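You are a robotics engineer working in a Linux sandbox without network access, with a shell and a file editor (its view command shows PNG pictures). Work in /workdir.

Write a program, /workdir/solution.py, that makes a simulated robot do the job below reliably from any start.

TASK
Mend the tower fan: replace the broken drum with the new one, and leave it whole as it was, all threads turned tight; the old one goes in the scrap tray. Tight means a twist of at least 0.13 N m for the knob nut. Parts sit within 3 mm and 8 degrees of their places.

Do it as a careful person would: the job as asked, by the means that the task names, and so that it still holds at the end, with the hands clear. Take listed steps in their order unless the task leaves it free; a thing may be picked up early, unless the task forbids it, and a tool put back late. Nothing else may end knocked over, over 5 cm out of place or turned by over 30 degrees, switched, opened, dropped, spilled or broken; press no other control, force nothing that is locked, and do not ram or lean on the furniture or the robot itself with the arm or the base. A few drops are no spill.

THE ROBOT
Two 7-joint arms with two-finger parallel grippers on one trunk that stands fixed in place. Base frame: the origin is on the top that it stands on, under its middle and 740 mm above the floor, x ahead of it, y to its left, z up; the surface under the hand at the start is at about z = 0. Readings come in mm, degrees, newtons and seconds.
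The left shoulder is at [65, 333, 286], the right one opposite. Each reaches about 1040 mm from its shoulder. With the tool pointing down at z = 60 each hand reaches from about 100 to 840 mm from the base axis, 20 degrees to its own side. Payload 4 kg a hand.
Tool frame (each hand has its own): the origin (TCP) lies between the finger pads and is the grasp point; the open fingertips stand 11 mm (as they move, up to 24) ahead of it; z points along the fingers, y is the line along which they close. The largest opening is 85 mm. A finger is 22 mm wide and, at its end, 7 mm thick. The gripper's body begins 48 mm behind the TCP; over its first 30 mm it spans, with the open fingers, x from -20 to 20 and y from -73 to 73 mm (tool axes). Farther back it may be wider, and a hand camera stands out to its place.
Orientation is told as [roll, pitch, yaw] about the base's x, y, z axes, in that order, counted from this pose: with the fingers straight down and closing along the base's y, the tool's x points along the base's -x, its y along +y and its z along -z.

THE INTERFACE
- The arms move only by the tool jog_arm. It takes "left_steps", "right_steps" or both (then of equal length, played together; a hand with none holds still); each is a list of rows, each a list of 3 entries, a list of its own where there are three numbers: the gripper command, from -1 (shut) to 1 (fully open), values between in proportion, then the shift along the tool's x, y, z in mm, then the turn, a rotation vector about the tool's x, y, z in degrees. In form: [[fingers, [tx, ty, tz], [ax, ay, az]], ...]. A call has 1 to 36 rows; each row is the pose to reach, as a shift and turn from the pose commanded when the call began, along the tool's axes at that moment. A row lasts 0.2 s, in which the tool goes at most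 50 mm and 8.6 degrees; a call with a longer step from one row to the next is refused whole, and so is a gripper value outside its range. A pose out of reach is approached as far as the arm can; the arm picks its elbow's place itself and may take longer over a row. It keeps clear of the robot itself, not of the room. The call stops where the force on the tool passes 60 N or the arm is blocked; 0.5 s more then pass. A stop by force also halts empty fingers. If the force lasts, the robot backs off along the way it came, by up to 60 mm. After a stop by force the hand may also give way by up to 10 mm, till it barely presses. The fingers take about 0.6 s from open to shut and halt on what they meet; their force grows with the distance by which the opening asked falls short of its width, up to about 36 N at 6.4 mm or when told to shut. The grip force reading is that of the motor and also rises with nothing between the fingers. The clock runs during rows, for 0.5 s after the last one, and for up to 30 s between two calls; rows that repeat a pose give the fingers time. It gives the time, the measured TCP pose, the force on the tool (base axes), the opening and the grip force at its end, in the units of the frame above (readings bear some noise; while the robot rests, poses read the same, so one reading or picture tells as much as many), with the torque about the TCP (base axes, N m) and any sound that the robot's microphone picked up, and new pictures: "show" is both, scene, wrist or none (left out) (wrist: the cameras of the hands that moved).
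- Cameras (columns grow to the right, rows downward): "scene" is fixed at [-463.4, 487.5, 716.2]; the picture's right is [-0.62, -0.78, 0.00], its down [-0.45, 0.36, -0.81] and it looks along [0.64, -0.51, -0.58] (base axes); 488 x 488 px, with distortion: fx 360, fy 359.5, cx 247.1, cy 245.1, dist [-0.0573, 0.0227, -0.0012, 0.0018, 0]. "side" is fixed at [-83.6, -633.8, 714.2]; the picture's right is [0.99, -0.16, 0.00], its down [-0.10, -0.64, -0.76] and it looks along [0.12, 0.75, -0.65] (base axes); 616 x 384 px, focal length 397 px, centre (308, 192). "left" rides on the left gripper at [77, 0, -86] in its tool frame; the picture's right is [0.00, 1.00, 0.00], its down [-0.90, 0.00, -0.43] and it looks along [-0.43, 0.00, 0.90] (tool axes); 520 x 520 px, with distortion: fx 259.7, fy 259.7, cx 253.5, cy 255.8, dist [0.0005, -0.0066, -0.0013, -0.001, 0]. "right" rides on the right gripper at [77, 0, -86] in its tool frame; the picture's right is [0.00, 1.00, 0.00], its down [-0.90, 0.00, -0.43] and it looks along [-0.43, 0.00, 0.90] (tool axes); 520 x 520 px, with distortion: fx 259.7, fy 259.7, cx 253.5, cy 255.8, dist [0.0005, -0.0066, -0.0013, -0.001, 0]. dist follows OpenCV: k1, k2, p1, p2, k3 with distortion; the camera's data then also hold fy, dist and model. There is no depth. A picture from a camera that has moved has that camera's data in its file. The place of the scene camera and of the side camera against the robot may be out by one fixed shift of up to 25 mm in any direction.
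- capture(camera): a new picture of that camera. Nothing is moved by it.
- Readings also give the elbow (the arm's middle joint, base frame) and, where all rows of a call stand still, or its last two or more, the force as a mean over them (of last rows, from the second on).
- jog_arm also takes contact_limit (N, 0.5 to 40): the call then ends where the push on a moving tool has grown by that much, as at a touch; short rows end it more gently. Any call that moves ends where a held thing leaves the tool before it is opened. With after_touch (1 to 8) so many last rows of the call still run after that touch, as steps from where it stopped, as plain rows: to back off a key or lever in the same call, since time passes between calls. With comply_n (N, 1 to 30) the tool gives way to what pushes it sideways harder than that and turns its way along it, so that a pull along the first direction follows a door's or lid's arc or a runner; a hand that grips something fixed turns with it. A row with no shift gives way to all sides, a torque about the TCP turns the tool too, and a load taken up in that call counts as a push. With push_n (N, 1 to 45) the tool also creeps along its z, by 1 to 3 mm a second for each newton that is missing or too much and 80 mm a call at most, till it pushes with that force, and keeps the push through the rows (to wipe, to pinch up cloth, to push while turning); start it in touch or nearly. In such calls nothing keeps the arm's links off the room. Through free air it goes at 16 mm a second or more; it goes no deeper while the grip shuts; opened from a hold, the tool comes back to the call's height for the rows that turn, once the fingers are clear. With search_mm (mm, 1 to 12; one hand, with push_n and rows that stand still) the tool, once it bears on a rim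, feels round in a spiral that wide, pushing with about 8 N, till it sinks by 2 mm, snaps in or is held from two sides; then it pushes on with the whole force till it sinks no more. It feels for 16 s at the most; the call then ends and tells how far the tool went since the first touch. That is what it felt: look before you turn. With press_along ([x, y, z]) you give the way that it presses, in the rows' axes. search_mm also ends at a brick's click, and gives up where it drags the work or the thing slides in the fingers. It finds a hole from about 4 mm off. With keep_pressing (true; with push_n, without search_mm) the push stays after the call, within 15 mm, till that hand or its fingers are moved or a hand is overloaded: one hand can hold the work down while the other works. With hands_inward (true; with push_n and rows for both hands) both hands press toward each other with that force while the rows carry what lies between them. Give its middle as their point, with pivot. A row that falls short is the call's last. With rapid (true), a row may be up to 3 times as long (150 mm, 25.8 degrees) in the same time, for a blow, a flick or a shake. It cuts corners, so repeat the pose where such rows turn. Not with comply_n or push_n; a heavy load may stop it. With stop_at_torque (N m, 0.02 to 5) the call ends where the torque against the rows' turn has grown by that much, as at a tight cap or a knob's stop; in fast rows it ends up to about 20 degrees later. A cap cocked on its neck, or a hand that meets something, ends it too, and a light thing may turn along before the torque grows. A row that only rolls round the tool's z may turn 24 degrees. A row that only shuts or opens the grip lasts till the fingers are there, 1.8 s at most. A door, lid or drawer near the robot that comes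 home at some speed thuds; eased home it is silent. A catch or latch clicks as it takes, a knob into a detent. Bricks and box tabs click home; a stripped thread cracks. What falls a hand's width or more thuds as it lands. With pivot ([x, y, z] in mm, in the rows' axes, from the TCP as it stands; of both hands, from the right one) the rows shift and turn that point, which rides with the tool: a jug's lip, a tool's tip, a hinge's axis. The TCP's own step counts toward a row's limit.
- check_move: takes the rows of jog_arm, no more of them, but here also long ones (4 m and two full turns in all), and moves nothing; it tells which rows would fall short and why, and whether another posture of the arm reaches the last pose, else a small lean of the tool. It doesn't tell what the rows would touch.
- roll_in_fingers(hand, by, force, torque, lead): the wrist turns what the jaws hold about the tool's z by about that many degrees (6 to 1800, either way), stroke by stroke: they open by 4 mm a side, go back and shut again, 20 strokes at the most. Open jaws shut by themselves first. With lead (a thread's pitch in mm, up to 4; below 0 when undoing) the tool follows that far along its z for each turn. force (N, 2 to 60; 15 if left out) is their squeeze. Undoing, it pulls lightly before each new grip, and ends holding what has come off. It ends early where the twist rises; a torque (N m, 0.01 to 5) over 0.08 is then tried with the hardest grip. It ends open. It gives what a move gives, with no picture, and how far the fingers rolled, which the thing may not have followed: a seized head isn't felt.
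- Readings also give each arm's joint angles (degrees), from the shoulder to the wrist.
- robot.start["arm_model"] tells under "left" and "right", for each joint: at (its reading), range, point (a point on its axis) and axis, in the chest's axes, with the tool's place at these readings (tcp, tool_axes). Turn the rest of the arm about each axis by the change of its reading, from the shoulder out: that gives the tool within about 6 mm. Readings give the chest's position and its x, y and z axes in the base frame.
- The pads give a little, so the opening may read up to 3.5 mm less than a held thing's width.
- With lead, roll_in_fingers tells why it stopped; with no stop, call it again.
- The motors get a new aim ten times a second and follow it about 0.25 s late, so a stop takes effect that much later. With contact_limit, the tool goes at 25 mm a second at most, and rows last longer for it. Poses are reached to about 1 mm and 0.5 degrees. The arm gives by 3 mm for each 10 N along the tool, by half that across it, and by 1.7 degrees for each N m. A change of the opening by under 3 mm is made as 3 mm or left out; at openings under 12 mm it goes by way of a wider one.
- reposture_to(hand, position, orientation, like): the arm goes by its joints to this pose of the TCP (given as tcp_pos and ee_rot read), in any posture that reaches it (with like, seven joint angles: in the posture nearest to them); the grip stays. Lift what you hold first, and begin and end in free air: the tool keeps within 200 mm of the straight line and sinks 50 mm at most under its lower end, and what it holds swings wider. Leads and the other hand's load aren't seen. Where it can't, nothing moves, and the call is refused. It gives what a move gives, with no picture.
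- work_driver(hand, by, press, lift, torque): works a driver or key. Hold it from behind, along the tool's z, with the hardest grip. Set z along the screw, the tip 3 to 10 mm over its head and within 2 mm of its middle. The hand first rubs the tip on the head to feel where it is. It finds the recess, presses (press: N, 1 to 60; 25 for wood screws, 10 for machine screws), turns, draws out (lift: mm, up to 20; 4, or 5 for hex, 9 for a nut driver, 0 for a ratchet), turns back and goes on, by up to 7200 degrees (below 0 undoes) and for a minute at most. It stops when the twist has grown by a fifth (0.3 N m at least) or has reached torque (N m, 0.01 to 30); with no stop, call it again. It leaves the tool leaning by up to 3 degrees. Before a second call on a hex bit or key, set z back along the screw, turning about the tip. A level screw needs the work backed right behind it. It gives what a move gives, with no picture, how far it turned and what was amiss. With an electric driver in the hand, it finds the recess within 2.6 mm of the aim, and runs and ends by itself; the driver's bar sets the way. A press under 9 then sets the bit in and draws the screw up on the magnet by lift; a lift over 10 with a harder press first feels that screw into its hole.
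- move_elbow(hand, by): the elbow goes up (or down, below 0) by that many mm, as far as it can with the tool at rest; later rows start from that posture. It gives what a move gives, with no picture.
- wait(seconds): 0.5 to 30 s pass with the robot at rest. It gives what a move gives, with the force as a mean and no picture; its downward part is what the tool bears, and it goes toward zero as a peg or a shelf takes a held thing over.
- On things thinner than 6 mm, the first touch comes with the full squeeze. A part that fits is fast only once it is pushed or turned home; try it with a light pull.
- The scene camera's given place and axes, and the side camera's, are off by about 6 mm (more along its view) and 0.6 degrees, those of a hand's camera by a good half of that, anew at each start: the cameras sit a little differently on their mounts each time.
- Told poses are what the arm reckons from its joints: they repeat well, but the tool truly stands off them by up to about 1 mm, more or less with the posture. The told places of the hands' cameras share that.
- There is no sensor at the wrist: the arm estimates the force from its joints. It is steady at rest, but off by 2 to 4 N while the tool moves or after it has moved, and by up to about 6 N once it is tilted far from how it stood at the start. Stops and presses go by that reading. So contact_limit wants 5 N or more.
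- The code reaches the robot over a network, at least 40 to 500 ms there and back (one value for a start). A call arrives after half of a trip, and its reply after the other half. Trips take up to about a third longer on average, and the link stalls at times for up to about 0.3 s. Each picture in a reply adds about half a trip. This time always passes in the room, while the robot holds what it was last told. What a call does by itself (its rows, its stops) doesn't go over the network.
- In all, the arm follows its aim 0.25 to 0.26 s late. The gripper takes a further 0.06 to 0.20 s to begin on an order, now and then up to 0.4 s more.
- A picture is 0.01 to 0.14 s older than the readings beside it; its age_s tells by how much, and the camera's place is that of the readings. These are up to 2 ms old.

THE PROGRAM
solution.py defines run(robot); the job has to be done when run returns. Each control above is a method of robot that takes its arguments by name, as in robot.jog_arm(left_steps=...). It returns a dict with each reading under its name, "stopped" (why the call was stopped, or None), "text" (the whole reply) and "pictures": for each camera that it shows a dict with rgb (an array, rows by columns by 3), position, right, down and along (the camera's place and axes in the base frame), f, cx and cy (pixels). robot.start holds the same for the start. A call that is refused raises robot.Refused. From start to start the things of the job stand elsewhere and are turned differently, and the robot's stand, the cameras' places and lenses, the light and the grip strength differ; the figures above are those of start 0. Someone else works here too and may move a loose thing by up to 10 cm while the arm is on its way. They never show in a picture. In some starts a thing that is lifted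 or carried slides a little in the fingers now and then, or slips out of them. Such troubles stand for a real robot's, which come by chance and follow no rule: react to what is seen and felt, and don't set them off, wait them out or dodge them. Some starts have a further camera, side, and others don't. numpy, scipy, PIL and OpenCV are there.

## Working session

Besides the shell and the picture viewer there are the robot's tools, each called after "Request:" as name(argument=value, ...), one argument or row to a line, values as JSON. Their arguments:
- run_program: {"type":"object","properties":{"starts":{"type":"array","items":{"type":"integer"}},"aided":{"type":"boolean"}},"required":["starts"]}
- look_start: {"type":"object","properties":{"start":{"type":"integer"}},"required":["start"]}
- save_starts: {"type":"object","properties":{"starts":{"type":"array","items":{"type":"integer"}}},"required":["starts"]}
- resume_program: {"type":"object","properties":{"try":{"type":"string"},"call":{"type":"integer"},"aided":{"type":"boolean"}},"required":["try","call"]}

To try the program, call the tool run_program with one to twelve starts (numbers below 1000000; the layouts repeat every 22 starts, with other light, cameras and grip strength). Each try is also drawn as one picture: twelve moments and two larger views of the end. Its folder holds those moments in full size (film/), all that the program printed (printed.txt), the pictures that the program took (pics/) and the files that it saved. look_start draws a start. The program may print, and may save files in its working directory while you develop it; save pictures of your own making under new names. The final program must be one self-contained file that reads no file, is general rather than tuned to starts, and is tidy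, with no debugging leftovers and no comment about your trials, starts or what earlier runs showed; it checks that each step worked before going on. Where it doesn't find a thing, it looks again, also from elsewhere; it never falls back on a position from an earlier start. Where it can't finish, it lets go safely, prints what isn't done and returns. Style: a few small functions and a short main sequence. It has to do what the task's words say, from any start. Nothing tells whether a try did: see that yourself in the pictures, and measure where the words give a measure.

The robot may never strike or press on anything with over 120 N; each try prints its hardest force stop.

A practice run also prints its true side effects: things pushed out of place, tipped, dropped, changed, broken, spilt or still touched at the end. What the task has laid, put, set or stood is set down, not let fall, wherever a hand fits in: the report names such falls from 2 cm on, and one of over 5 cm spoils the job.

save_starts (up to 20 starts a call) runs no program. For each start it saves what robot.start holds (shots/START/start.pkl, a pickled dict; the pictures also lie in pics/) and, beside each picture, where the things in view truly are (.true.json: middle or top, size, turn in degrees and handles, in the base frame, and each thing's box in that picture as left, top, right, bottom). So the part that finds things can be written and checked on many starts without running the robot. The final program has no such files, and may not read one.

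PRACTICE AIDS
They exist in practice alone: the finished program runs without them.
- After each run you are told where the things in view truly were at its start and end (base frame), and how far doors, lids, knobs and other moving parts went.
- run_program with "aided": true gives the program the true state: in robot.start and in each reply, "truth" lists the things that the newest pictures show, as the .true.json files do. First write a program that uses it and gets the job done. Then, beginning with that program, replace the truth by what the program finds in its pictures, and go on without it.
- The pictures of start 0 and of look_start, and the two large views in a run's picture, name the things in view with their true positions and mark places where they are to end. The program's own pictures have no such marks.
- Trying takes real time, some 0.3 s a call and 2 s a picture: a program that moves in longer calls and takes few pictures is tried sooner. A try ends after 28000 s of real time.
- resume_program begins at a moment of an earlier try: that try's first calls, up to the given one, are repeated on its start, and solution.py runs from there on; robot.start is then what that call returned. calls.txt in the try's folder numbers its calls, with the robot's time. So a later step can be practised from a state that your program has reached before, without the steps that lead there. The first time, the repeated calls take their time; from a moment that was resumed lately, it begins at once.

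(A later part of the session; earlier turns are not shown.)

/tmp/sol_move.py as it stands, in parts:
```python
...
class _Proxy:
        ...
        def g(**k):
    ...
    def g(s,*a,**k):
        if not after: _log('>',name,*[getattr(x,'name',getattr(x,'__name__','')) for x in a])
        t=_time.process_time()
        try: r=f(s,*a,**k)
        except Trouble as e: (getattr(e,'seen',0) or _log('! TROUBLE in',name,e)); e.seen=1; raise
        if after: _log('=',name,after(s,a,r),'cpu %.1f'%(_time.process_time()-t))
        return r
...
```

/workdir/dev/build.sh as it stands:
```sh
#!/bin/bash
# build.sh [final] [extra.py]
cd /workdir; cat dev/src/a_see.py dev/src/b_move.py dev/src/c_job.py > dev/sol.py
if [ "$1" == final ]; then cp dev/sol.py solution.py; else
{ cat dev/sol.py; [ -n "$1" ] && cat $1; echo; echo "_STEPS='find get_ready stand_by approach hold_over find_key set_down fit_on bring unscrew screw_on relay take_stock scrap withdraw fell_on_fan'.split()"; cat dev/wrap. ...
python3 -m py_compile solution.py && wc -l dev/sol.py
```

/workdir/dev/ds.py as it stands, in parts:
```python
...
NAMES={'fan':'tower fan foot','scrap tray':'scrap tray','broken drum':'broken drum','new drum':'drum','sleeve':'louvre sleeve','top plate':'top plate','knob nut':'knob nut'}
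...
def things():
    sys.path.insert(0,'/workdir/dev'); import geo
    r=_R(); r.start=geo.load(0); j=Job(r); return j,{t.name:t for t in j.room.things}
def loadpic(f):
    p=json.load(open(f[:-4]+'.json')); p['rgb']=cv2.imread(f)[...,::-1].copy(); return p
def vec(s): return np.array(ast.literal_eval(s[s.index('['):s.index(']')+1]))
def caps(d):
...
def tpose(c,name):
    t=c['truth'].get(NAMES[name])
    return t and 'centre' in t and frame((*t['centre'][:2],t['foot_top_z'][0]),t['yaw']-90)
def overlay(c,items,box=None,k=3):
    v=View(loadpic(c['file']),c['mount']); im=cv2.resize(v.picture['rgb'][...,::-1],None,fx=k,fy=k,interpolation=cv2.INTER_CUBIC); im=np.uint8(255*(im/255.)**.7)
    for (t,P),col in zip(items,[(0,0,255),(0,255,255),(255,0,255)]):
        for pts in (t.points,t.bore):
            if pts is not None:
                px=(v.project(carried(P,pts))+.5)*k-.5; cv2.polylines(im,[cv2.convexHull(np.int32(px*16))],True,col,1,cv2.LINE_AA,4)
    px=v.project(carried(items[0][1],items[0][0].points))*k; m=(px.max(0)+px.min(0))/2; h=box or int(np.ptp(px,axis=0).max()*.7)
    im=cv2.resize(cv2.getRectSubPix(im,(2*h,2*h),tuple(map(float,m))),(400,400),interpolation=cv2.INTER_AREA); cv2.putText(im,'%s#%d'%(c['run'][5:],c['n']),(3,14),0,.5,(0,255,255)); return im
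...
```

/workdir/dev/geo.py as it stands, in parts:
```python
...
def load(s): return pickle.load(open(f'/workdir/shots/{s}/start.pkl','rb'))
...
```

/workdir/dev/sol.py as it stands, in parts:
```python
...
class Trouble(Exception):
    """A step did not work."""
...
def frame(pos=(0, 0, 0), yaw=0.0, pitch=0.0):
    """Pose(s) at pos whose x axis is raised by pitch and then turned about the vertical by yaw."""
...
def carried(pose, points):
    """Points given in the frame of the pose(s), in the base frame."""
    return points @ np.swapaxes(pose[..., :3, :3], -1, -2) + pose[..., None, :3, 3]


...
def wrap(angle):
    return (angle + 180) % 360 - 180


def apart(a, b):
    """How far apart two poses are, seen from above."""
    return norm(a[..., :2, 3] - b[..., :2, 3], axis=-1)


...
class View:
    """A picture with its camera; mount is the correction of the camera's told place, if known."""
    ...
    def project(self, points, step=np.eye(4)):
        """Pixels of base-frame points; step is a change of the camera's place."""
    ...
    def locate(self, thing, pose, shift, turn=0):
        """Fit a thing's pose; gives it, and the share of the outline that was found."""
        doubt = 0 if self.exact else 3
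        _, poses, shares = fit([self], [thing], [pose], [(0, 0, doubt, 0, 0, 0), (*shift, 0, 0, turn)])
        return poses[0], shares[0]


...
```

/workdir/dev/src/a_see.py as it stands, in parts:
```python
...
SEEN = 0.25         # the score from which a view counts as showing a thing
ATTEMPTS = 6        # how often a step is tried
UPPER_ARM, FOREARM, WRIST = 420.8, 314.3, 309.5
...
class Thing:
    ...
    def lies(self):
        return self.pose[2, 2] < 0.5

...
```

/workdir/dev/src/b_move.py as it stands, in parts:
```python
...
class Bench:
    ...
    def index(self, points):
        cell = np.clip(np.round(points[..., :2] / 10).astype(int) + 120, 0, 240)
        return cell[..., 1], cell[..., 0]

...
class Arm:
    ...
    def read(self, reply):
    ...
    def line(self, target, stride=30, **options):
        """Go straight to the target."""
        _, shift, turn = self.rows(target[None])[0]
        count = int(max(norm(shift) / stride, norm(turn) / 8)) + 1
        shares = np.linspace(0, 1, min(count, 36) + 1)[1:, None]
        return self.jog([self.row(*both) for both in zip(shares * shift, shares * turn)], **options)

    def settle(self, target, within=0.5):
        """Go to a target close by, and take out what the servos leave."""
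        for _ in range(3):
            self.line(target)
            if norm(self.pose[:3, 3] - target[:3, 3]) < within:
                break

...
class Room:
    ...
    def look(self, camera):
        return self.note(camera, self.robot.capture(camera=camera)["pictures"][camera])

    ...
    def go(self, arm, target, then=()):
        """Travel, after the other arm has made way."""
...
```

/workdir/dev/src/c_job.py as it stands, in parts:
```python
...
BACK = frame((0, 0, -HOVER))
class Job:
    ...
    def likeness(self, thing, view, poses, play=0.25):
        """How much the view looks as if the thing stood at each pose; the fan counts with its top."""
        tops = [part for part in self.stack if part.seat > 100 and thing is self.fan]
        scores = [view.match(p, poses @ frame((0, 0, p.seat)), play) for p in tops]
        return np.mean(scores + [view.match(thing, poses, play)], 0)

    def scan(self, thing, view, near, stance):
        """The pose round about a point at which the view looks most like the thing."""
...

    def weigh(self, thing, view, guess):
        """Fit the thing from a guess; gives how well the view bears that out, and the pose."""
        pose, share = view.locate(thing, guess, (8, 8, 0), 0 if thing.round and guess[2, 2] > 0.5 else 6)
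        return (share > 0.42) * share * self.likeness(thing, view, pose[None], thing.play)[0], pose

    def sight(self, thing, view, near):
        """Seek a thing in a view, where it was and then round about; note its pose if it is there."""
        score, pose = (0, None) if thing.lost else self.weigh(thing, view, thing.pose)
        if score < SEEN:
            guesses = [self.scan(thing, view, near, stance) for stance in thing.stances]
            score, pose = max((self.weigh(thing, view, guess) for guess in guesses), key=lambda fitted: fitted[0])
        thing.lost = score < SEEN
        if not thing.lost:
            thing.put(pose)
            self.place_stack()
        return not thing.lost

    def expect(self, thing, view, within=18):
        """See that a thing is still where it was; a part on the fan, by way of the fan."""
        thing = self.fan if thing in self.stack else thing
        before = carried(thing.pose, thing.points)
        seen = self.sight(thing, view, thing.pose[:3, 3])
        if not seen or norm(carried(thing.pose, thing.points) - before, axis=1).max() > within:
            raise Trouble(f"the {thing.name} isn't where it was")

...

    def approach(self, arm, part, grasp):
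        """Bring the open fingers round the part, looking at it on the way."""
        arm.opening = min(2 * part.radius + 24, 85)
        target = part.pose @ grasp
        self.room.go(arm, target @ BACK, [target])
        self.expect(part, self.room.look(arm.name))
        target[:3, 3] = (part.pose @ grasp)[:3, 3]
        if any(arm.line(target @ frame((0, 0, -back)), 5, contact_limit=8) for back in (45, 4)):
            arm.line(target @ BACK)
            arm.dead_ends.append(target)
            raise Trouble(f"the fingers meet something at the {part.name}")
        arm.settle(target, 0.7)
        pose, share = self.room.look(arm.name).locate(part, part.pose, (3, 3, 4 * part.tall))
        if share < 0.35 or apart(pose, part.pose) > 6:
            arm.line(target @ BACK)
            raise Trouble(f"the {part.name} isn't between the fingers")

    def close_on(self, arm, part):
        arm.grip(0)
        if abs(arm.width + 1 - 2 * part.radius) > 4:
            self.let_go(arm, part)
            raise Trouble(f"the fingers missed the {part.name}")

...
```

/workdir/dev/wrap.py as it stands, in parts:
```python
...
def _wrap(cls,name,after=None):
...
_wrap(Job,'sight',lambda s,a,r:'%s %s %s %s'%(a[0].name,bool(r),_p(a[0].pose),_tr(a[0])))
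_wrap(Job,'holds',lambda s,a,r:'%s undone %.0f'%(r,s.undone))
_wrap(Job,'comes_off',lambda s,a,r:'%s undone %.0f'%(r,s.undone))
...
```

```bash
cd /workdir && grep -m2 -B3 "TROUBLE" fake/13/log.txt | cut -c1-200; awk '{n=substr($2,2)+0; if(n>=484&&n<=497)print}' fake/8/log.txt | grep -v "fit \|capture" | cut -c1-230 | head -24; python3 -c "
import sys; sys.path.insert(0,'dev'); import geo
print(geo.load(0)['arm_model']['left']['range'])"
```

```text
 171.1 #103    capture left
 171.1 #103    fit [('top plate', '[321.2, -247.3, 124.0] y61.9 t0.0', 0.29)] 
 172.4 #104    jog_ l 3  ([0.0, -0.0, -70.0], [0.0, 0.0, 0.0]) -> [321.0, -248.1, 219.0] [-0.0, -0.0, -107.9] F [0, 0, 0] Tz 0.0 w 81.8 q [0, 50, 0, 0, 0, 0, -138]  ['']
 172.4 #104 ! TROUBLE in approach the top plate isn't between the fingers
--
 178.6 #111    capture left
 178.6 #111    fit [('top plate', '[321.2, -247.2, 124.0] y62.0 t0.0', 0.22)] 
 179.9 #112    jog_ l 3  ([0.0, 0.0, -70.0], [0.0, 0.0, -0.0]) -> [321.1, -248.1, 219.0] [-0.0, -0.0, -108.1] F [0, 0, 0] Tz 0.0 w 81.8 q [0, 50, 0, 0, 0, 0, -138]  ['']
 179.9 #112 ! TROUBLE in approach the top plate isn't between the fingers
 635.7 #484    jog_ r 1  ([-0.0, -0.0, 1.3], [0.0, 0.0, 0.0]) -> [19.7, 174.1, 166.2] [0.0, -0.0, 59.3] F [0, 0, 0] Tz 0.0 w 45.2 q [0, 34, 0, 0, 0, 0, -215]  ['']
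 636.6 #485    jog_ r 1  ([0.0, 0.0, 0.0], [0.0, 0.0, 0.0]) -> [19.7, 174.1, 166.2] [0.0, -0.0, 59.3] F [0, 0, 0] Tz 0.0 w 30.7 q [0, 34, 0, 0, 0, 0, -215]  ['']
 639.3 #486    jog_ r 10 {'push_n': 9, 'stop_at_torque': 0.3} ([0.0, 0.0, 0.0], [0.0, 0.0, 120.0]) -> [19.7, 174.1, 166.2] [0.0, 0.0, -60.7] F [0, 0, 9] Tz 0.0 w 30.7 q [0, 34, 0, 0, 0, 0, -335]  ['']
 640.2 #487    jog_ r 1  ([0.0, 0.0, -5.9], [0.0, 0.0, 0.0]) -> [19.7, 174.1, 167.2] [0.0, 0.0, -60.7] F [0, 0, 0] Tz 0.0 w 30.7 q [0, 34, 0, 0, 0, 0, -335]  ['']
 641.1 #488    jog_ r 1  ([0.0, 0.0, 0.0], [0.0, 0.0, 0.0]) -> [19.7, 174.1, 167.2] [0.0, 0.0, -60.7] F [0, 0, 0] Tz 0.0 w 45.2 q [0, 34, 0, 0, 0, 0, -335]  ['']
 643.8 #489    jog_ r 10  ([0.0, 0.0, 0.0], [0.0, 0.0, -120.0]) -> [19.7, 174.1, 167.2] [0.0, -0.0, 59.3] F [0, 0, 0] Tz 0.0 w 45.2 q [0, 34, 0, 0, 0, 0, -215]  ['']
 644.7 #490    jog_ r 1  ([0.0, 0.1, 1.4], [0.0, 0.0, 0.0]) -> [19.6, 174.2, 165.8] [0.0, -0.0, 59.3] F [0, 0, 0] Tz 0.0 w 45.2 q [0, 34, 0, 0, 0, 0, -215]  ['']
 645.6 #491    jog_ r 1  ([0.0, 0.0, 0.0], [0.0, 0.0, 0.0]) -> [19.6, 174.2, 165.8] [0.0, -0.0, 59.3] F [0, 0, 0] Tz 0.0 w 30.7 q [0, 34, 0, 0, 0, 0, -215]  ['']
 646.9 #492    jog_ r 3 {'push_n': 26} ([0.0, 0.0, 0.0], [0.0, 0.0, 0.0]) -> [19.6, 174.2, 165.8] [0.0, -0.0, 59.3] F [0, 0, 26] Tz 0.0 w 30.7 q [0, 34, 0, 0, 0, 0, -215]  ['']
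 651.6 #493    jog_ r 20 {'push_n': 26, 'stop_at_torque': 0.3} ([0.0, 0.0, 0.0], [0.0, 0.0, 120.0]) -> [19.6, 174.2, 165.8] [0.0, 0.0, -60.7] F [0, 0, 26] Tz 0.4 w 30.7 q [0, 34, 0, 0, 0, 0, -335]  ['']
 652.5 #494    jog_ r 1  ([0.0, 0.0, -15.3], [0.0, 0.0, 0.0]) -> [19.6, 174.2, 166.8] [0.0, 0.0, -60.7] F [0, 0, 0] Tz 0.0 w 30.7 q [0, 34, 0, 0, 0, 0, -335]  ['']
 653.4 #495    jog_ r 1  ([0.0, 0.0, 0.0], [0.0, 0.0, 0.0]) -> [19.6, 174.2, 166.8] [0.0, 0.0, -60.7] F [0, 0, 0] Tz 0.0 w 45.2 q [0, 34, 0, 0, 0, 0, -335]  ['']
 656.1 #496    jog_ r 10  ([0.0, 0.0, 0.0], [0.0, 0.0, -120.0]) -> [19.6, 174.2, 166.8] [0.0, -0.0, 59.4] F [0, 0, 0] Tz 0.0 w 45.2 q [0, 34, 0, 0, 0, 0, -215]  ['']
 657.0 #497    jog_ r 1  ([0.1, -0.1, 1.3], [0.0, 0.0, -0.0]) -> [19.7, 174.1, 165.5] [0.0, -0.0, 59.4] F [0, 0, 0] Tz 0.0 w 45.2 q [0, 34, 0, 0, 0, 0, -215]  ['']
[[-175.0, 175.0], [-126.0, 126.0], [-175.0, 175.0], [2.0, 145.0], [-175.0, 175.0], [-117.0, 117.0], [-175.0, 175.0]]
```

```bash
cd /workdir && python3 - <<'EOF'
p='dev/src/c_job.py'; s=open(p).read()
a=s.index('    def approach(self'); b=s.index('    def close_on')
s=s[:a]+'''    def approach(self, arm, part, grasp):
        """Bring the open fingers round the part, looking at it on the way; anew, if it isn't seen between them."""
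        arm.opening = min(2 * part.radius + 24, 85)
        target = part.pose @ grasp
        self.room.go(arm, target @ BACK, [target])
        for again in (False, True):
            self.expect(part, self.room.look(arm.name))
            target[:3, 3] = (part.pose @ grasp)[:3, 3]
            if any(arm.line(target @ frame((0, 0, -back)), 5, contact_limit=8) for back in (45, 4)):
                arm.line(target @ BACK)
                arm.dead_ends.append(target)
                raise Trouble(f"the fingers meet something at the {part.name}")
            arm.settle(target, 0.7)
            pose, share = self.room.look(arm.name).locate(part, part.pose, (3, 3, 4 * part.tall))
            if again or (share > 0.35 and apart(pose, part.pose) < 6):
                return
            arm.line(target @ BACK)

'''+s[b:]
open(p,'w').write(s)
p='dev/wrap.py'; s=open(p).read()
s=s.replace("_wrap(Job,'holds'","_wrap(Job,'weigh',lambda s,a,r:'%s %.2f'%(a[0].name,r[0]))\n_wrap(Job,'holds'")
open(p,'w').write(s)
EOF
dev/build.sh; cat > dev/t19.py <<'EOF'
# scores of the tracked sights
exec(open('/workdir/dev/ds.py').read())
import multiprocessing as mp; cv2.setNumThreads(1)
def one(d):
    j,T=things(); out=[]; C={c['n']:c for c in caps(d)}
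    for l in open(d+'/log.txt'):
        m=re.search(r'#(\d+) = sight (.*) True (\[.*?\]) y(\S+) t0',l)
        if not m: continue
        c=C[int(m[1])]; t=T[m[2]]; P={k:tpose(c,k) for k in T}; P={k:p for k,p in P.items() if p is not None and p is not False}
        j.stack=[T[k] for k in('broken drum','new drum','sleeve','top plate','knob nut') if k in P and 'fan' in P and apart(P[k],P['fan'])<4 and abs(P[k][2,3]-T[k].seat)<8]
        v=View(loadpic(c['file']),c['mount'] if c['cal'] else None); g=frame(vec(m[3]),float(m[4]))
        pose,share=v.locate(t,g,(8,8,0),6*(not t.round)); out.append((t.name,share,share*j.likeness(t,v,pose[None],t.play)[0],d[-2:]+'#'+m[1]))
    return out
with mp.Pool(2) as Pl: O=sum(Pl.map(one,sorted(sum([glob.glob('runs/%s_start*'%a) for a in sys.argv[1:]],[]))),[])
for n in NAMES:
    v=[o for o in O if o[0]==n]
    print(n,len(v),'share',[('%.2f'%o[1],o[3]) for o in sorted(v,key=lambda o:o[1])[:4]],'score',[('%.2f'%o[2],o[3]) for o in sorted(v,key=lambda o:o[2])[:5]])
EOF
python3 dev/t19.py 023 | tr -d "'"
```

```text
1187 dev/sol.py
fan 204 share [(0.65, 71#205), (0.65, 77#29), (0.67, 71#113), (0.67, 71#184)] score [(0.36, 77#26), (0.37, 72#103), (0.38, 77#29), (0.40, 69#13), (0.41, 69#275)]
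scrap tray 36 share [(0.58, 71#159), (0.65, 70#177), (0.67, 76#176), (0.69, 69#365)] score [(0.33, 71#159), (0.40, 66#159), (0.42, 70#177), (0.46, 76#176), (0.46, 67#169)]
broken drum 42 share [(0.69, 71#164), (0.73, 71#149), (0.77, 66#149), (0.78, 74#389)] score [(0.65, 70#159), (0.66, 66#164), (0.69, 71#149), (0.69, 71#164), (0.72, 69#179)]
new drum 26 share [(0.81, 76#8), (0.86, 71#6), (0.86, 75#6), (0.88, 66#170)] score [(0.54, 70#10), (0.58, 75#6), (0.60, 77#9), (0.60, 69#10), (0.64, 75#149)]
sleeve 24 share [(0.78, 72#160), (0.80, 70#141), (0.80, 71#128), (0.82, 71#187)] score [(0.27, 72#160), (0.30, 71#187), (0.31, 74#216), (0.32, 74#175), (0.33, 71#128)]
top plate 26 share [(0.62, 68#119), (0.68, 71#110), (0.68, 71#208), (0.70, 73#156)] score [(0.62, 68#119), (0.68, 71#110), (0.68, 71#208), (0.68, 73#156), (0.71, 68#230)]
knob nut 25 share [(0.43, 68#100), (0.50, 72#257), (0.55, 68#251), (0.65, 66#232)] score [(0.43, 68#100), (0.50, 72#257), (0.55, 68#251), (0.65, 66#232), (0.65, 73#284)]
```

```bash
cd /workdir && cat > dev/t20.py <<'EOF'
exec(open('/workdir/dev/ds.py').read())
j,T=things(); ims=[]; ms=[]
for s,n,name in eval(sys.argv[1]):
    c=[c for c in caps(glob.glob('runs/%s_start%d'%(sys.argv[2],s))[0]) if c['n']==n][0]; t=T[name]; P=tpose(c,name)
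    if name=='scrap tray': P=frame((*P[:2,3],0),c['truth']['scrap tray']['yaw'])
    ims.append(overlay(c,[(t,P)])); v=View(loadpic(c['file']),c['mount'])
    im=np.uint8(255*np.dstack([v.masks[t.colour],.5*v.masks['green']+v.masks[t.colour],v.masks[t.colour]+.6*v.masks['dark']*(t.colour!='dark')]).clip(0,1))
    px=v.project(carried(P,t.points)); m=(px.max(0)+px.min(0))/2; h=int(np.ptp(px,axis=0).max()*.7)
    ms.append(cv2.resize(cv2.getRectSubPix(im,(2*h,2*h),tuple(map(float,m))),(400,400),interpolation=cv2.INTER_NEAREST))
cv2.imwrite('pics/m.png',cv2.resize(np.vstack([np.hstack(ims),np.hstack(ms)]),None,fx=.7,fy=.7,interpolation=cv2.INTER_AREA))
EOF
python3 dev/t20.py "[(72,160,'sleeve'),(71,187,'sleeve'),(74,216,'sleeve'),(68,100,'knob nut'),(72,257,'knob nut'),(71,159,'scrap tray')]" 023
```

```text
(no output)
```

View /workdir/pics/m.png

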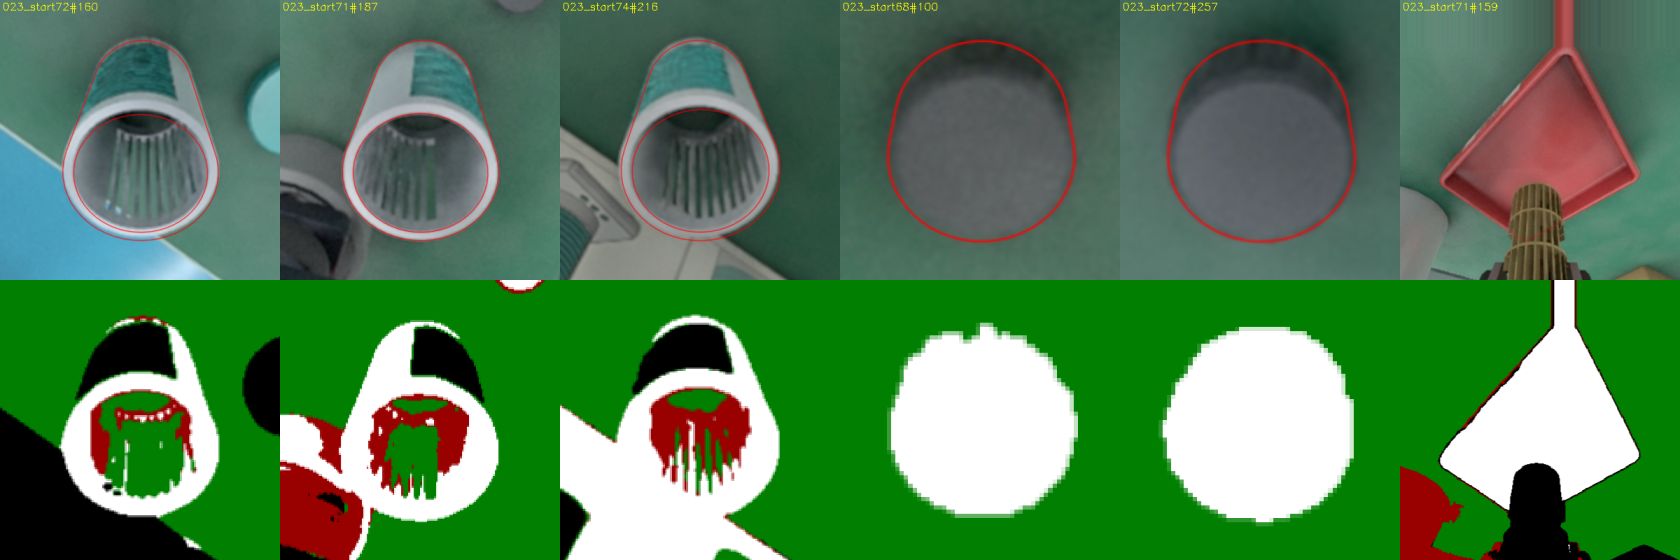

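```bash
cd /workdir && python3 - <<'EOF'
p='dev/src/c_job.py'; s=open(p).read()
def rep(a,b):
    global s
    assert s.count(a)==1,a
    s=s.replace(a,b)
rep('''    def weigh(self, thing, view, guess):''','''    def weigh(self, thing, view, guess, trust=0.0):''')
rep('''(share > 0.42) * share * self.likeness(thing, view, pose[None], thing.play)[0], pose''','''(share + trust > 0.42) * share * (self.likeness(thing, view, pose[None], thing.play)[0] + trust), pose''')
rep('''        score, pose = (0, None) if thing.lost else self.weigh(thing, view, thing.pose)
        if score < SEEN:
            guesses = [self.scan(thing, view, near, stance) for stance in thing.stances]
            score, pose = max((self.weigh(thing, view, guess) for guess in guesses), key=lambda fitted: fitted[0])
''','''        fits = [] if thing.lost else [self.weigh(thing, view, thing.pose, TRUST)]
        if not fits or fits[0][0] < SEEN + TRUST:
            fits += [self.weigh(thing, view, self.scan(thing, view, near, stance)) for stance in thing.stances]
        score, pose = max(fits, key=lambda fitted: fitted[0])
''')
open(p,'w').write(s)
p='dev/src/a_see.py'; s=open(p).read()
rep('''ATTEMPTS = 6 ''','''TRUST = 0.15        # the benefit of the doubt for the place where it was last seen
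ATTEMPTS = 6 ''')
open(p,'w').write(s)
EOF
dev/build.sh; cat > dev/t21.py <<'EOF'
# tracked sight with a wrong prior (thing was moved by d): does it end at the truth or lost?
exec(open('/workdir/dev/ds.py').read())
import multiprocessing as mp; cv2.setNumThreads(1)
def one(d):
    j,T=things(); out=[]; C={c['n']:c for c in caps(d)}; rng=np.random.default_rng(1)
    for l in open(d+'/log.txt'):
        m=re.search(r'#(\d+) = sight (.*) True (\[.*?\]) y(\S+) t0',l)
        if not m or (m[2]=='fan' and rng.random()<.7): continue
        c=C[int(m[1])]; t=T[m[2]]; P={k:tpose(c,k) for k in T}; P={k:p for k,p in P.items() if p is not None and p is not False}
        j.stack=[T[k] for k in('broken drum','new drum','sleeve','top plate','knob nut') if k in P and 'fan' in P and apart(P[k],P['fan'])<4 and abs(P[k][2,3]-T[k].seat)<8]
        v=View(loadpic(c['file']),c['mount'] if c['cal'] else None); g=frame(vec(m[3]),float(m[4]))
        if g[2,3]>1: continue
        for r in (rng.uniform(12,35),rng.uniform(35,100)):
            a=rng.uniform(0,6.3); t.pose=frame((r*np.cos(a),r*np.sin(a),0))@g; t.lost=False
            ok=j.sight(t,v,t.pose[:3,3]); out.append((t.name,r,'lost' if not ok else 'ok' if apart(t.pose,g)<4 and not t.lies() else 'WRONG %.0f'%apart(t.pose,g),d[-2:]+'#'+m[1]))
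    return out
with mp.Pool(2) as Pl: O=sum(Pl.map(one,sorted(sum([glob.glob('runs/%s_start*'%a) for a in sys.argv[1:]],[]))),[])
for n in NAMES:
    v=[o for o in O if o[0]==n]
    print(n,len(v),'ok',sum(o[2]=='ok' for o in v),[(round(o[1]),o[2],o[3]) for o in v if o[2]!='ok'][:8])
EOF
time python3 dev/t21.py 023 | tr -d "'"
```

```text
1188 dev/sol.py
fan 90 ok 89 [(86, lost, 66#180)]
scrap tray 72 ok 66 [(32, WRONG 5, 66#159), (74, WRONG 5, 66#159), (74, lost, 71#159), (33, WRONG 5, 73#424), (89, WRONG 5, 74#389), (12, WRONG 4, 76#343)]
broken drum 36 ok 36 []
new drum 52 ok 52 []
sleeve 48 ok 41 [(16, lost, 71#128), (91, lost, 71#187), (27, lost, 72#160), (90, lost, 72#160), (16, lost, 74#175), (29, lost, 74#216), (45, lost, 74#216)]
top plate 52 ok 52 []
knob nut 50 ok 48 [(17, WRONG 6, 72#100), (17, WRONG 6, 75#92)]
real	2m27.407s
user	3m45.906s
sys	0m27.111s
```

```bash
cd /workdir && ls && wc -l dev/src/*.py && cat dev/build.sh && cat dev/src/a_see.py
```

```text
__pycache__
dev
fake
pics
runs
shots
solution.py
start0
tab.py
  251 dev/src/a_see.py
  376 dev/src/b_move.py
  561 dev/src/c_job.py
 1188 total
#!/bin/bash
# build.sh [final] [extra.py]
cd /workdir; cat dev/src/a_see.py dev/src/b_move.py dev/src/c_job.py > dev/sol.py
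if [ "$1" == final ]; then cp dev/sol.py solution.py; else
{ cat dev/sol.py; [ -n "$1" ] && cat $1; echo; echo "_STEPS='find get_ready stand_by approach hold_over find_key set_down fit_on bring unscrew screw_on relay take_stock scrap withdraw fell_on_fan'.split()"; cat dev/wrap.py; } > solution.py; fi
python3 -m py_compile solution.py && wc -l dev/sol.py
"""Mend the tower fan: take it apart, swap the broken drum for the new one, and put it together.

Lengths are in mm and angles in degrees. A pose is a 4 x 4 matrix in the base frame.
"""
import cv2
import numpy as np
from numpy.linalg import inv, norm
from scipy.optimize import least_squares
from scipy.spatial.transform import Rotation

OUTLINE = 120       # points sought along an outline
ROD_TOP = 148       # height of the tip of the fan's rod
KNOB_SEAT = 138     # height of the tight knob nut
THREAD = 2160       # the turn that takes it from the start of its thread to its seat, at 1 mm a turn
SNUG = 150          # within this turn of its seat the knob nut may be stiff
FIRM = 26           # the push (N) that keeps the fan from turning along with a stiff knob nut
TIGHT = 0.27        # the twist (N m) that counts as tight: 0.13 and the noise of its reading
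HOME = 2.4          # a part that stands less than this over its seat is home
SEEN = 0.25         # the score from which a view counts as showing a thing
TRUST = 0.15        # the benefit of the doubt for the place where it was last seen
ATTEMPTS = 6        # how often a step is tried
UPPER_ARM, FOREARM, WRIST = 420.8, 314.3, 309.5
GIVE = 0.55         # how far the aim lies beyond the tool for each newton of push
BLOCKED = 100       # the cost from which a pose is impossible
HOVER = 70          # from how far back the hand looks at what it is about to take
HEADINGS = np.arange(0, 360, 10)


class Trouble(Exception):
    """A step did not work."""


# ---------------------------------------------------------------- geometry

def frame(pos=(0, 0, 0), yaw=0.0, pitch=0.0):
    """Pose(s) at pos whose x axis is raised by pitch and then turned about the vertical by yaw."""
    x, y, z, a, b = np.broadcast_arrays(*np.moveaxis(np.asarray(pos, float), -1, 0),
                                        np.radians(yaw), np.radians(pitch))
    ca, sa, cb, sb, o = np.cos(a), np.sin(a), np.cos(b), np.sin(b), 0 * a
    cells = [ca * cb, -sa, -ca * sb, x, sa * cb, ca, -sa * sb, y, sb, o, cb, z, o, o, o, o + 1]
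    return np.stack(cells, -1).reshape(x.shape + (4, 4))


def tool(pos, heading, pitch=0.0):
    """Tool pose(s), fingers down: the camera stands out toward heading, and pitch raises it."""
    return frame(pos, heading, pitch) @ np.diag([1.0, -1.0, -1.0, 1.0])


def nudge(step):
    """The pose of a shift and a rotation vector."""
    pose = frame(step[:3])
    pose[:3, :3] = Rotation.from_rotvec(step[3:], degrees=True).as_matrix()
    return pose


def raised(pose, height):
    return frame((0, 0, height)) @ pose


def carried(pose, points):
    """Points given in the frame of the pose(s), in the base frame."""
    return points @ np.swapaxes(pose[..., :3, :3], -1, -2) + pose[..., None, :3, 3]


def bearing(vector):
    return np.degrees(np.arctan2(vector[..., 1], vector[..., 0]))


def wrap(angle):
    return (angle + 180) % 360 - 180


def apart(a, b):
    """How far apart two poses are, seen from above."""
    return norm(a[..., :2, 3] - b[..., :2, 3], axis=-1)


def lattice(centre, reach, step):
    """Points on a level grid round centre."""
    line = np.arange(-(reach // step), reach // step + 1) * step
    x, y = (v.ravel() for v in np.meshgrid(line, line))
    return (np.c_[x, y, 0 * x] + centre)[np.hypot(x, y) <= reach]


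def lathe(profile, box=(0, 0)):
    """Points on rings of (radius, height); box moves the four quarters apart to a rounded box."""
    a = np.radians(np.arange(3.75, 360, 7.5))
    rim = np.c_[np.cos(a), np.sin(a)]
    return np.vstack([np.c_[r * rim + np.sign(rim) * box, 0 * a + z] for r, z in profile])


class Thing:
    """A convex thing with its origin in the middle of its underside."""

    def __init__(self, name, colour, profile, box=(0, 0), bore=None, seat=None, grip=None):
        self.name, self.colour = name, colour
        self.points = lathe(profile, box)
        self.radius, self.height = norm(self.points[:, :2], axis=1).max(), self.points[:, 2].max()
        self.round, self.oblong, self.tall = not any(box), box[0] != box[1], self.height > 40
        self.play = 0.25 if self.round else 0.1             # how near its outline colours are sampled
        self.bore = bore and lathe([(bore, self.height)])   # the rim of the hole in its top
        self.seat = seat                                    # its height in the fan
        self.grip = grip                                    # the TCP's height over its origin
        self.stances = [frame()] + [frame((self.height / 2, 0, self.radius), pitch=90)] * int(self.tall)
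        self.pose, self.lost = None, True

    def lies(self):
        return self.pose[2, 2] < 0.5

    def grasps(self, pitch):
        """Tool poses all round the thing, in its own frame."""
        if self.lies():
            return tool((0, 0, (0.62 if abs(pitch) <= 90 else 0.38) * self.height), HEADINGS, pitch) @ frame((0, 0, -12))
        return tool((0, 0, self.grip + abs(pitch) / (-15 if self.tall else 25)), HEADINGS, pitch)

    def put(self, pose):
        """Note a pose that was seen; of those that look alike, the one nearest to the last."""
        if self.pose is not None:
            alike = pose @ frame(yaw=np.arange(0, 360, 1 if self.round else 180 if self.oblong else 90))
            if pose[2, 2] < 0.5:
                alike = np.array([pose, pose @ tool((0, 0, self.height), 0)])
            pose = alike[norm((alike - self.pose) * (1, 1, 0, 1), axis=(1, 2)).argmin()]
        self.pose, self.lost = pose, False


# ---------------------------------------------------------------- pictures

def colour_masks(rgb):
    """Colour classes, judged against the green of the bench so that the light doesn't matter."""
    rgb = rgb + 4
    r, g, b = np.moveaxis(rgb, -1, 0)
    greenish = (g > 1.25 * r) & (g > 1.03 * b) & (g > 25)
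    bench = np.median(rgb[greenish], 0) if greenish.mean() > 0.02 else np.float32([52, 96, 76])
    r, light, b = np.moveaxis(np.log(rgb / bench), -1, 0)
    red = r - light
    blue = b - light - red / 2
    hue = np.degrees(np.arctan2(blue, red - 0.55))      # the same for a colour and its highlights
    grey = (red > 0.33) & (red < 0.95) & (abs(blue) < 0.2)
    masks = {"green": (red < 0.33) & (abs(blue) < 0.11),
             "white": grey & (light > -0.25), "dark": grey & (light < 0.15),
             "teal": (blue > 0.12) & (hue > 147), "blue": (blue > 0.2) & (hue > 105) & (hue < 147),
             "red": (red > 0.95) & (hue > -52), "brown": (blue < -0.22) & (hue < -52)}
    return {name: mask.astype(np.float32) for name, mask in masks.items()}


class View:
    """A picture with its camera; mount is the correction of the camera's told place, if known."""

    def __init__(self, picture, mount=None):
        self.picture, self.exact = picture, mount is not None
        self.rgb = cv2.GaussianBlur(np.float32(picture["rgb"]), (0, 0), 0.85)
        self.masks = colour_masks(self.rgb)
        told = frame(picture["position"])
        told[:3, :3] = np.c_[picture["right"], picture["down"], picture["along"]]
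        self.camera = told @ mount if self.exact else told

    def project(self, points, step=np.eye(4)):
        """Pixels of base-frame points; step is a change of the camera's place."""
        p, to_camera = self.picture, inv(self.camera @ step)
        seen = points @ to_camera[:3, :3].T + to_camera[:3, 3]
        x, y = np.moveaxis(np.clip(seen[..., :2] / np.maximum(seen[..., 2:], 1), -1.6, 1.6), -1, 0)
        k1, k2, p1, p2, k3 = p.get("dist", np.zeros(5))
        r2 = x * x + y * y
        gain = 1 + r2 * (k1 + r2 * (k2 + r2 * k3))
        u = x * gain + 2 * p1 * x * y + p2 * (r2 + 2 * x * x)
        v = y * gain + 2 * p2 * x * y + p1 * (r2 + 2 * y * y)
        return np.stack([p["f"] * u + p["cx"], p.get("fy", p["f"]) * v + p["cy"]], -1)

    def shows(self, colour, pixels):
        """How far each pixel of a table of pixels has the colour (0 outside the picture)."""
        return cv2.remap(self.masks[colour], np.float32(pixels), None, cv2.INTER_LINEAR)

    def match(self, thing, poses, play=0.25):
        """For each pose: along how much of its outline the thing's colour meets that of the ground."""
        pixels = self.project(carried(poses, thing.points[::3]))
        middle = (pixels.max(1, keepdims=True) + pixels.min(1, keepdims=True)) / 2
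        a = np.radians(np.arange(10, 370, 45))
        corners = (pixels @ np.array([np.cos(a), np.sin(a)])).argmax(1)
        rim = np.take_along_axis(pixels, corners[..., None], 1) - middle
        rim = np.concatenate([rim, (rim + np.roll(rim, 1, 1)) / 2], 1)
        inside, outside = middle + (1 - play) * rim, middle + (1 + play) * rim
        ground = self.shows("green", outside) + self.shows("red", outside) * (thing.colour != "red")
        if poses[0, 2, 3] > 100:        # on top of the fan any other colour will do
            ground = 1 - self.shows(thing.colour, outside)
        return (self.shows(thing.colour, inside) * ground).mean(1)

    def edges(self, points, colour, pose, reach, hole, step):
        """Seek the outline of the points within reach pixels of where the pose puts it.

        Gives the outline's points, and its normals and pixels, where an edge was found.
        """
        pixels = self.project(carried(pose, points), step)
        hull = cv2.convexHull(np.float32(pixels), returnPoints=False)[:, 0]
        hull = np.r_[hull, hull[0]]
        run = np.r_[0, np.cumsum(norm(np.diff(pixels[hull], axis=0), axis=1))]
        stops = np.linspace(0, run[-1], int(np.clip(run[-1], 20, OUTLINE)), endpoint=False)
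        points = np.stack([np.interp(stops, run, c) for c in points[hull].T], 1)
        at = self.project(carried(pose, points), step)
        normal = (np.roll(at, -1, 0) - np.roll(at, 1, 0))[:, ::-1] * ((-1, 1) if hole else (1, -1))
        normal /= norm(normal, axis=1, keepdims=True) + 1e-9
        steps = np.arange(-reach - 2.5, reach + 2.6, 0.5)
        lines = np.float32(at[:, None] + steps[:, None] * normal[:, None])
        rgb = cv2.remap(self.rgb, lines, None, cv2.INTER_CUBIC, borderMode=cv2.BORDER_REPLICATE)
        change = rgb[:, :-4] - rgb[:, 4:]
        contrast = np.maximum(change.mean(2), 0) if hole else norm(change, axis=2)
        before, here, after = contrast[:, 2:-4], contrast[:, 3:-3], contrast[:, 4:-2]
        own = self.shows(colour, lines)
        score = here * (here > before) * (here >= after) * own[:, :-10] * (1 - 0.7 * own[:, 10:])
        best = np.arange(len(at)), score.argmax(1)
        fine = (before - after)[best] / np.minimum((before - 2 * here + after)[best], -1e-3) / 4
        at = at + (steps[5:-5][best[1]] + fine)[:, None] * normal
        found = score[best] > 5
        return points[found], normal[found], at[found]

    def locate(self, thing, pose, shift, turn=0):
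        """Fit a thing's pose; gives it, and the share of the outline that was found."""
        doubt = 0 if self.exact else 3
        _, poses, shares = fit([self], [thing], [pose], [(0, 0, doubt, 0, 0, 0), (*shift, 0, 0, turn)])
        return poses[0], shares[0]


def fit(views, things, poses, slack):
    """Fit the cameras' common mount and the things' poses to the things' outlines.

    slack holds, for the mount and then for each thing, its play in three shifts and three turns.
    Gives the mount, the poses and, for each thing, the share of its outline that was found.
    """
    slack = np.array(slack, float)
    outlines = [(i, t.points, False) for i, t in enumerate(things)]
    outlines += [(i, t.bore, True) for i, t in enumerate(things) if t.bore is not None]

    def unpack(x):
        steps = np.zeros(slack.shape)
        steps[slack > 0] = x * slack[slack > 0]
        return nudge(steps[0]), [frame(pose[:3, 3]) @ nudge(step) @ frame(-pose[:3, 3]) @ pose
                                 for pose, step in zip(poses, steps[1:])]

    def misses(x):
        mount, now = unpack(x)
        return [(normal * (view.project(carried(now[i], points), mount) - at)).sum(1)
                for i, view, points, normal, at in found]

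    x = np.zeros((slack > 0).sum())
    for reach in (12, 6, 3, 2):
        mount, now = unpack(x)
        found = [(i, view, *view.edges(points, things[i].colour, now[i], reach, hole, mount))
                 for i, points, hole in outlines if reach < 12 or not hole for view in views]
        x = least_squares(lambda x: np.concatenate(misses(x) + [x]), x, bounds=(-2.5, 2.5),
                          loss="cauchy", f_scale=reach / 4, max_nfev=15).x
    shares = np.reshape([(abs(m) < 1).sum() / OUTLINE for m in misses(x)], (len(outlines), -1))
    return (*unpack(x), shares.mean(1)[:len(things)])
```

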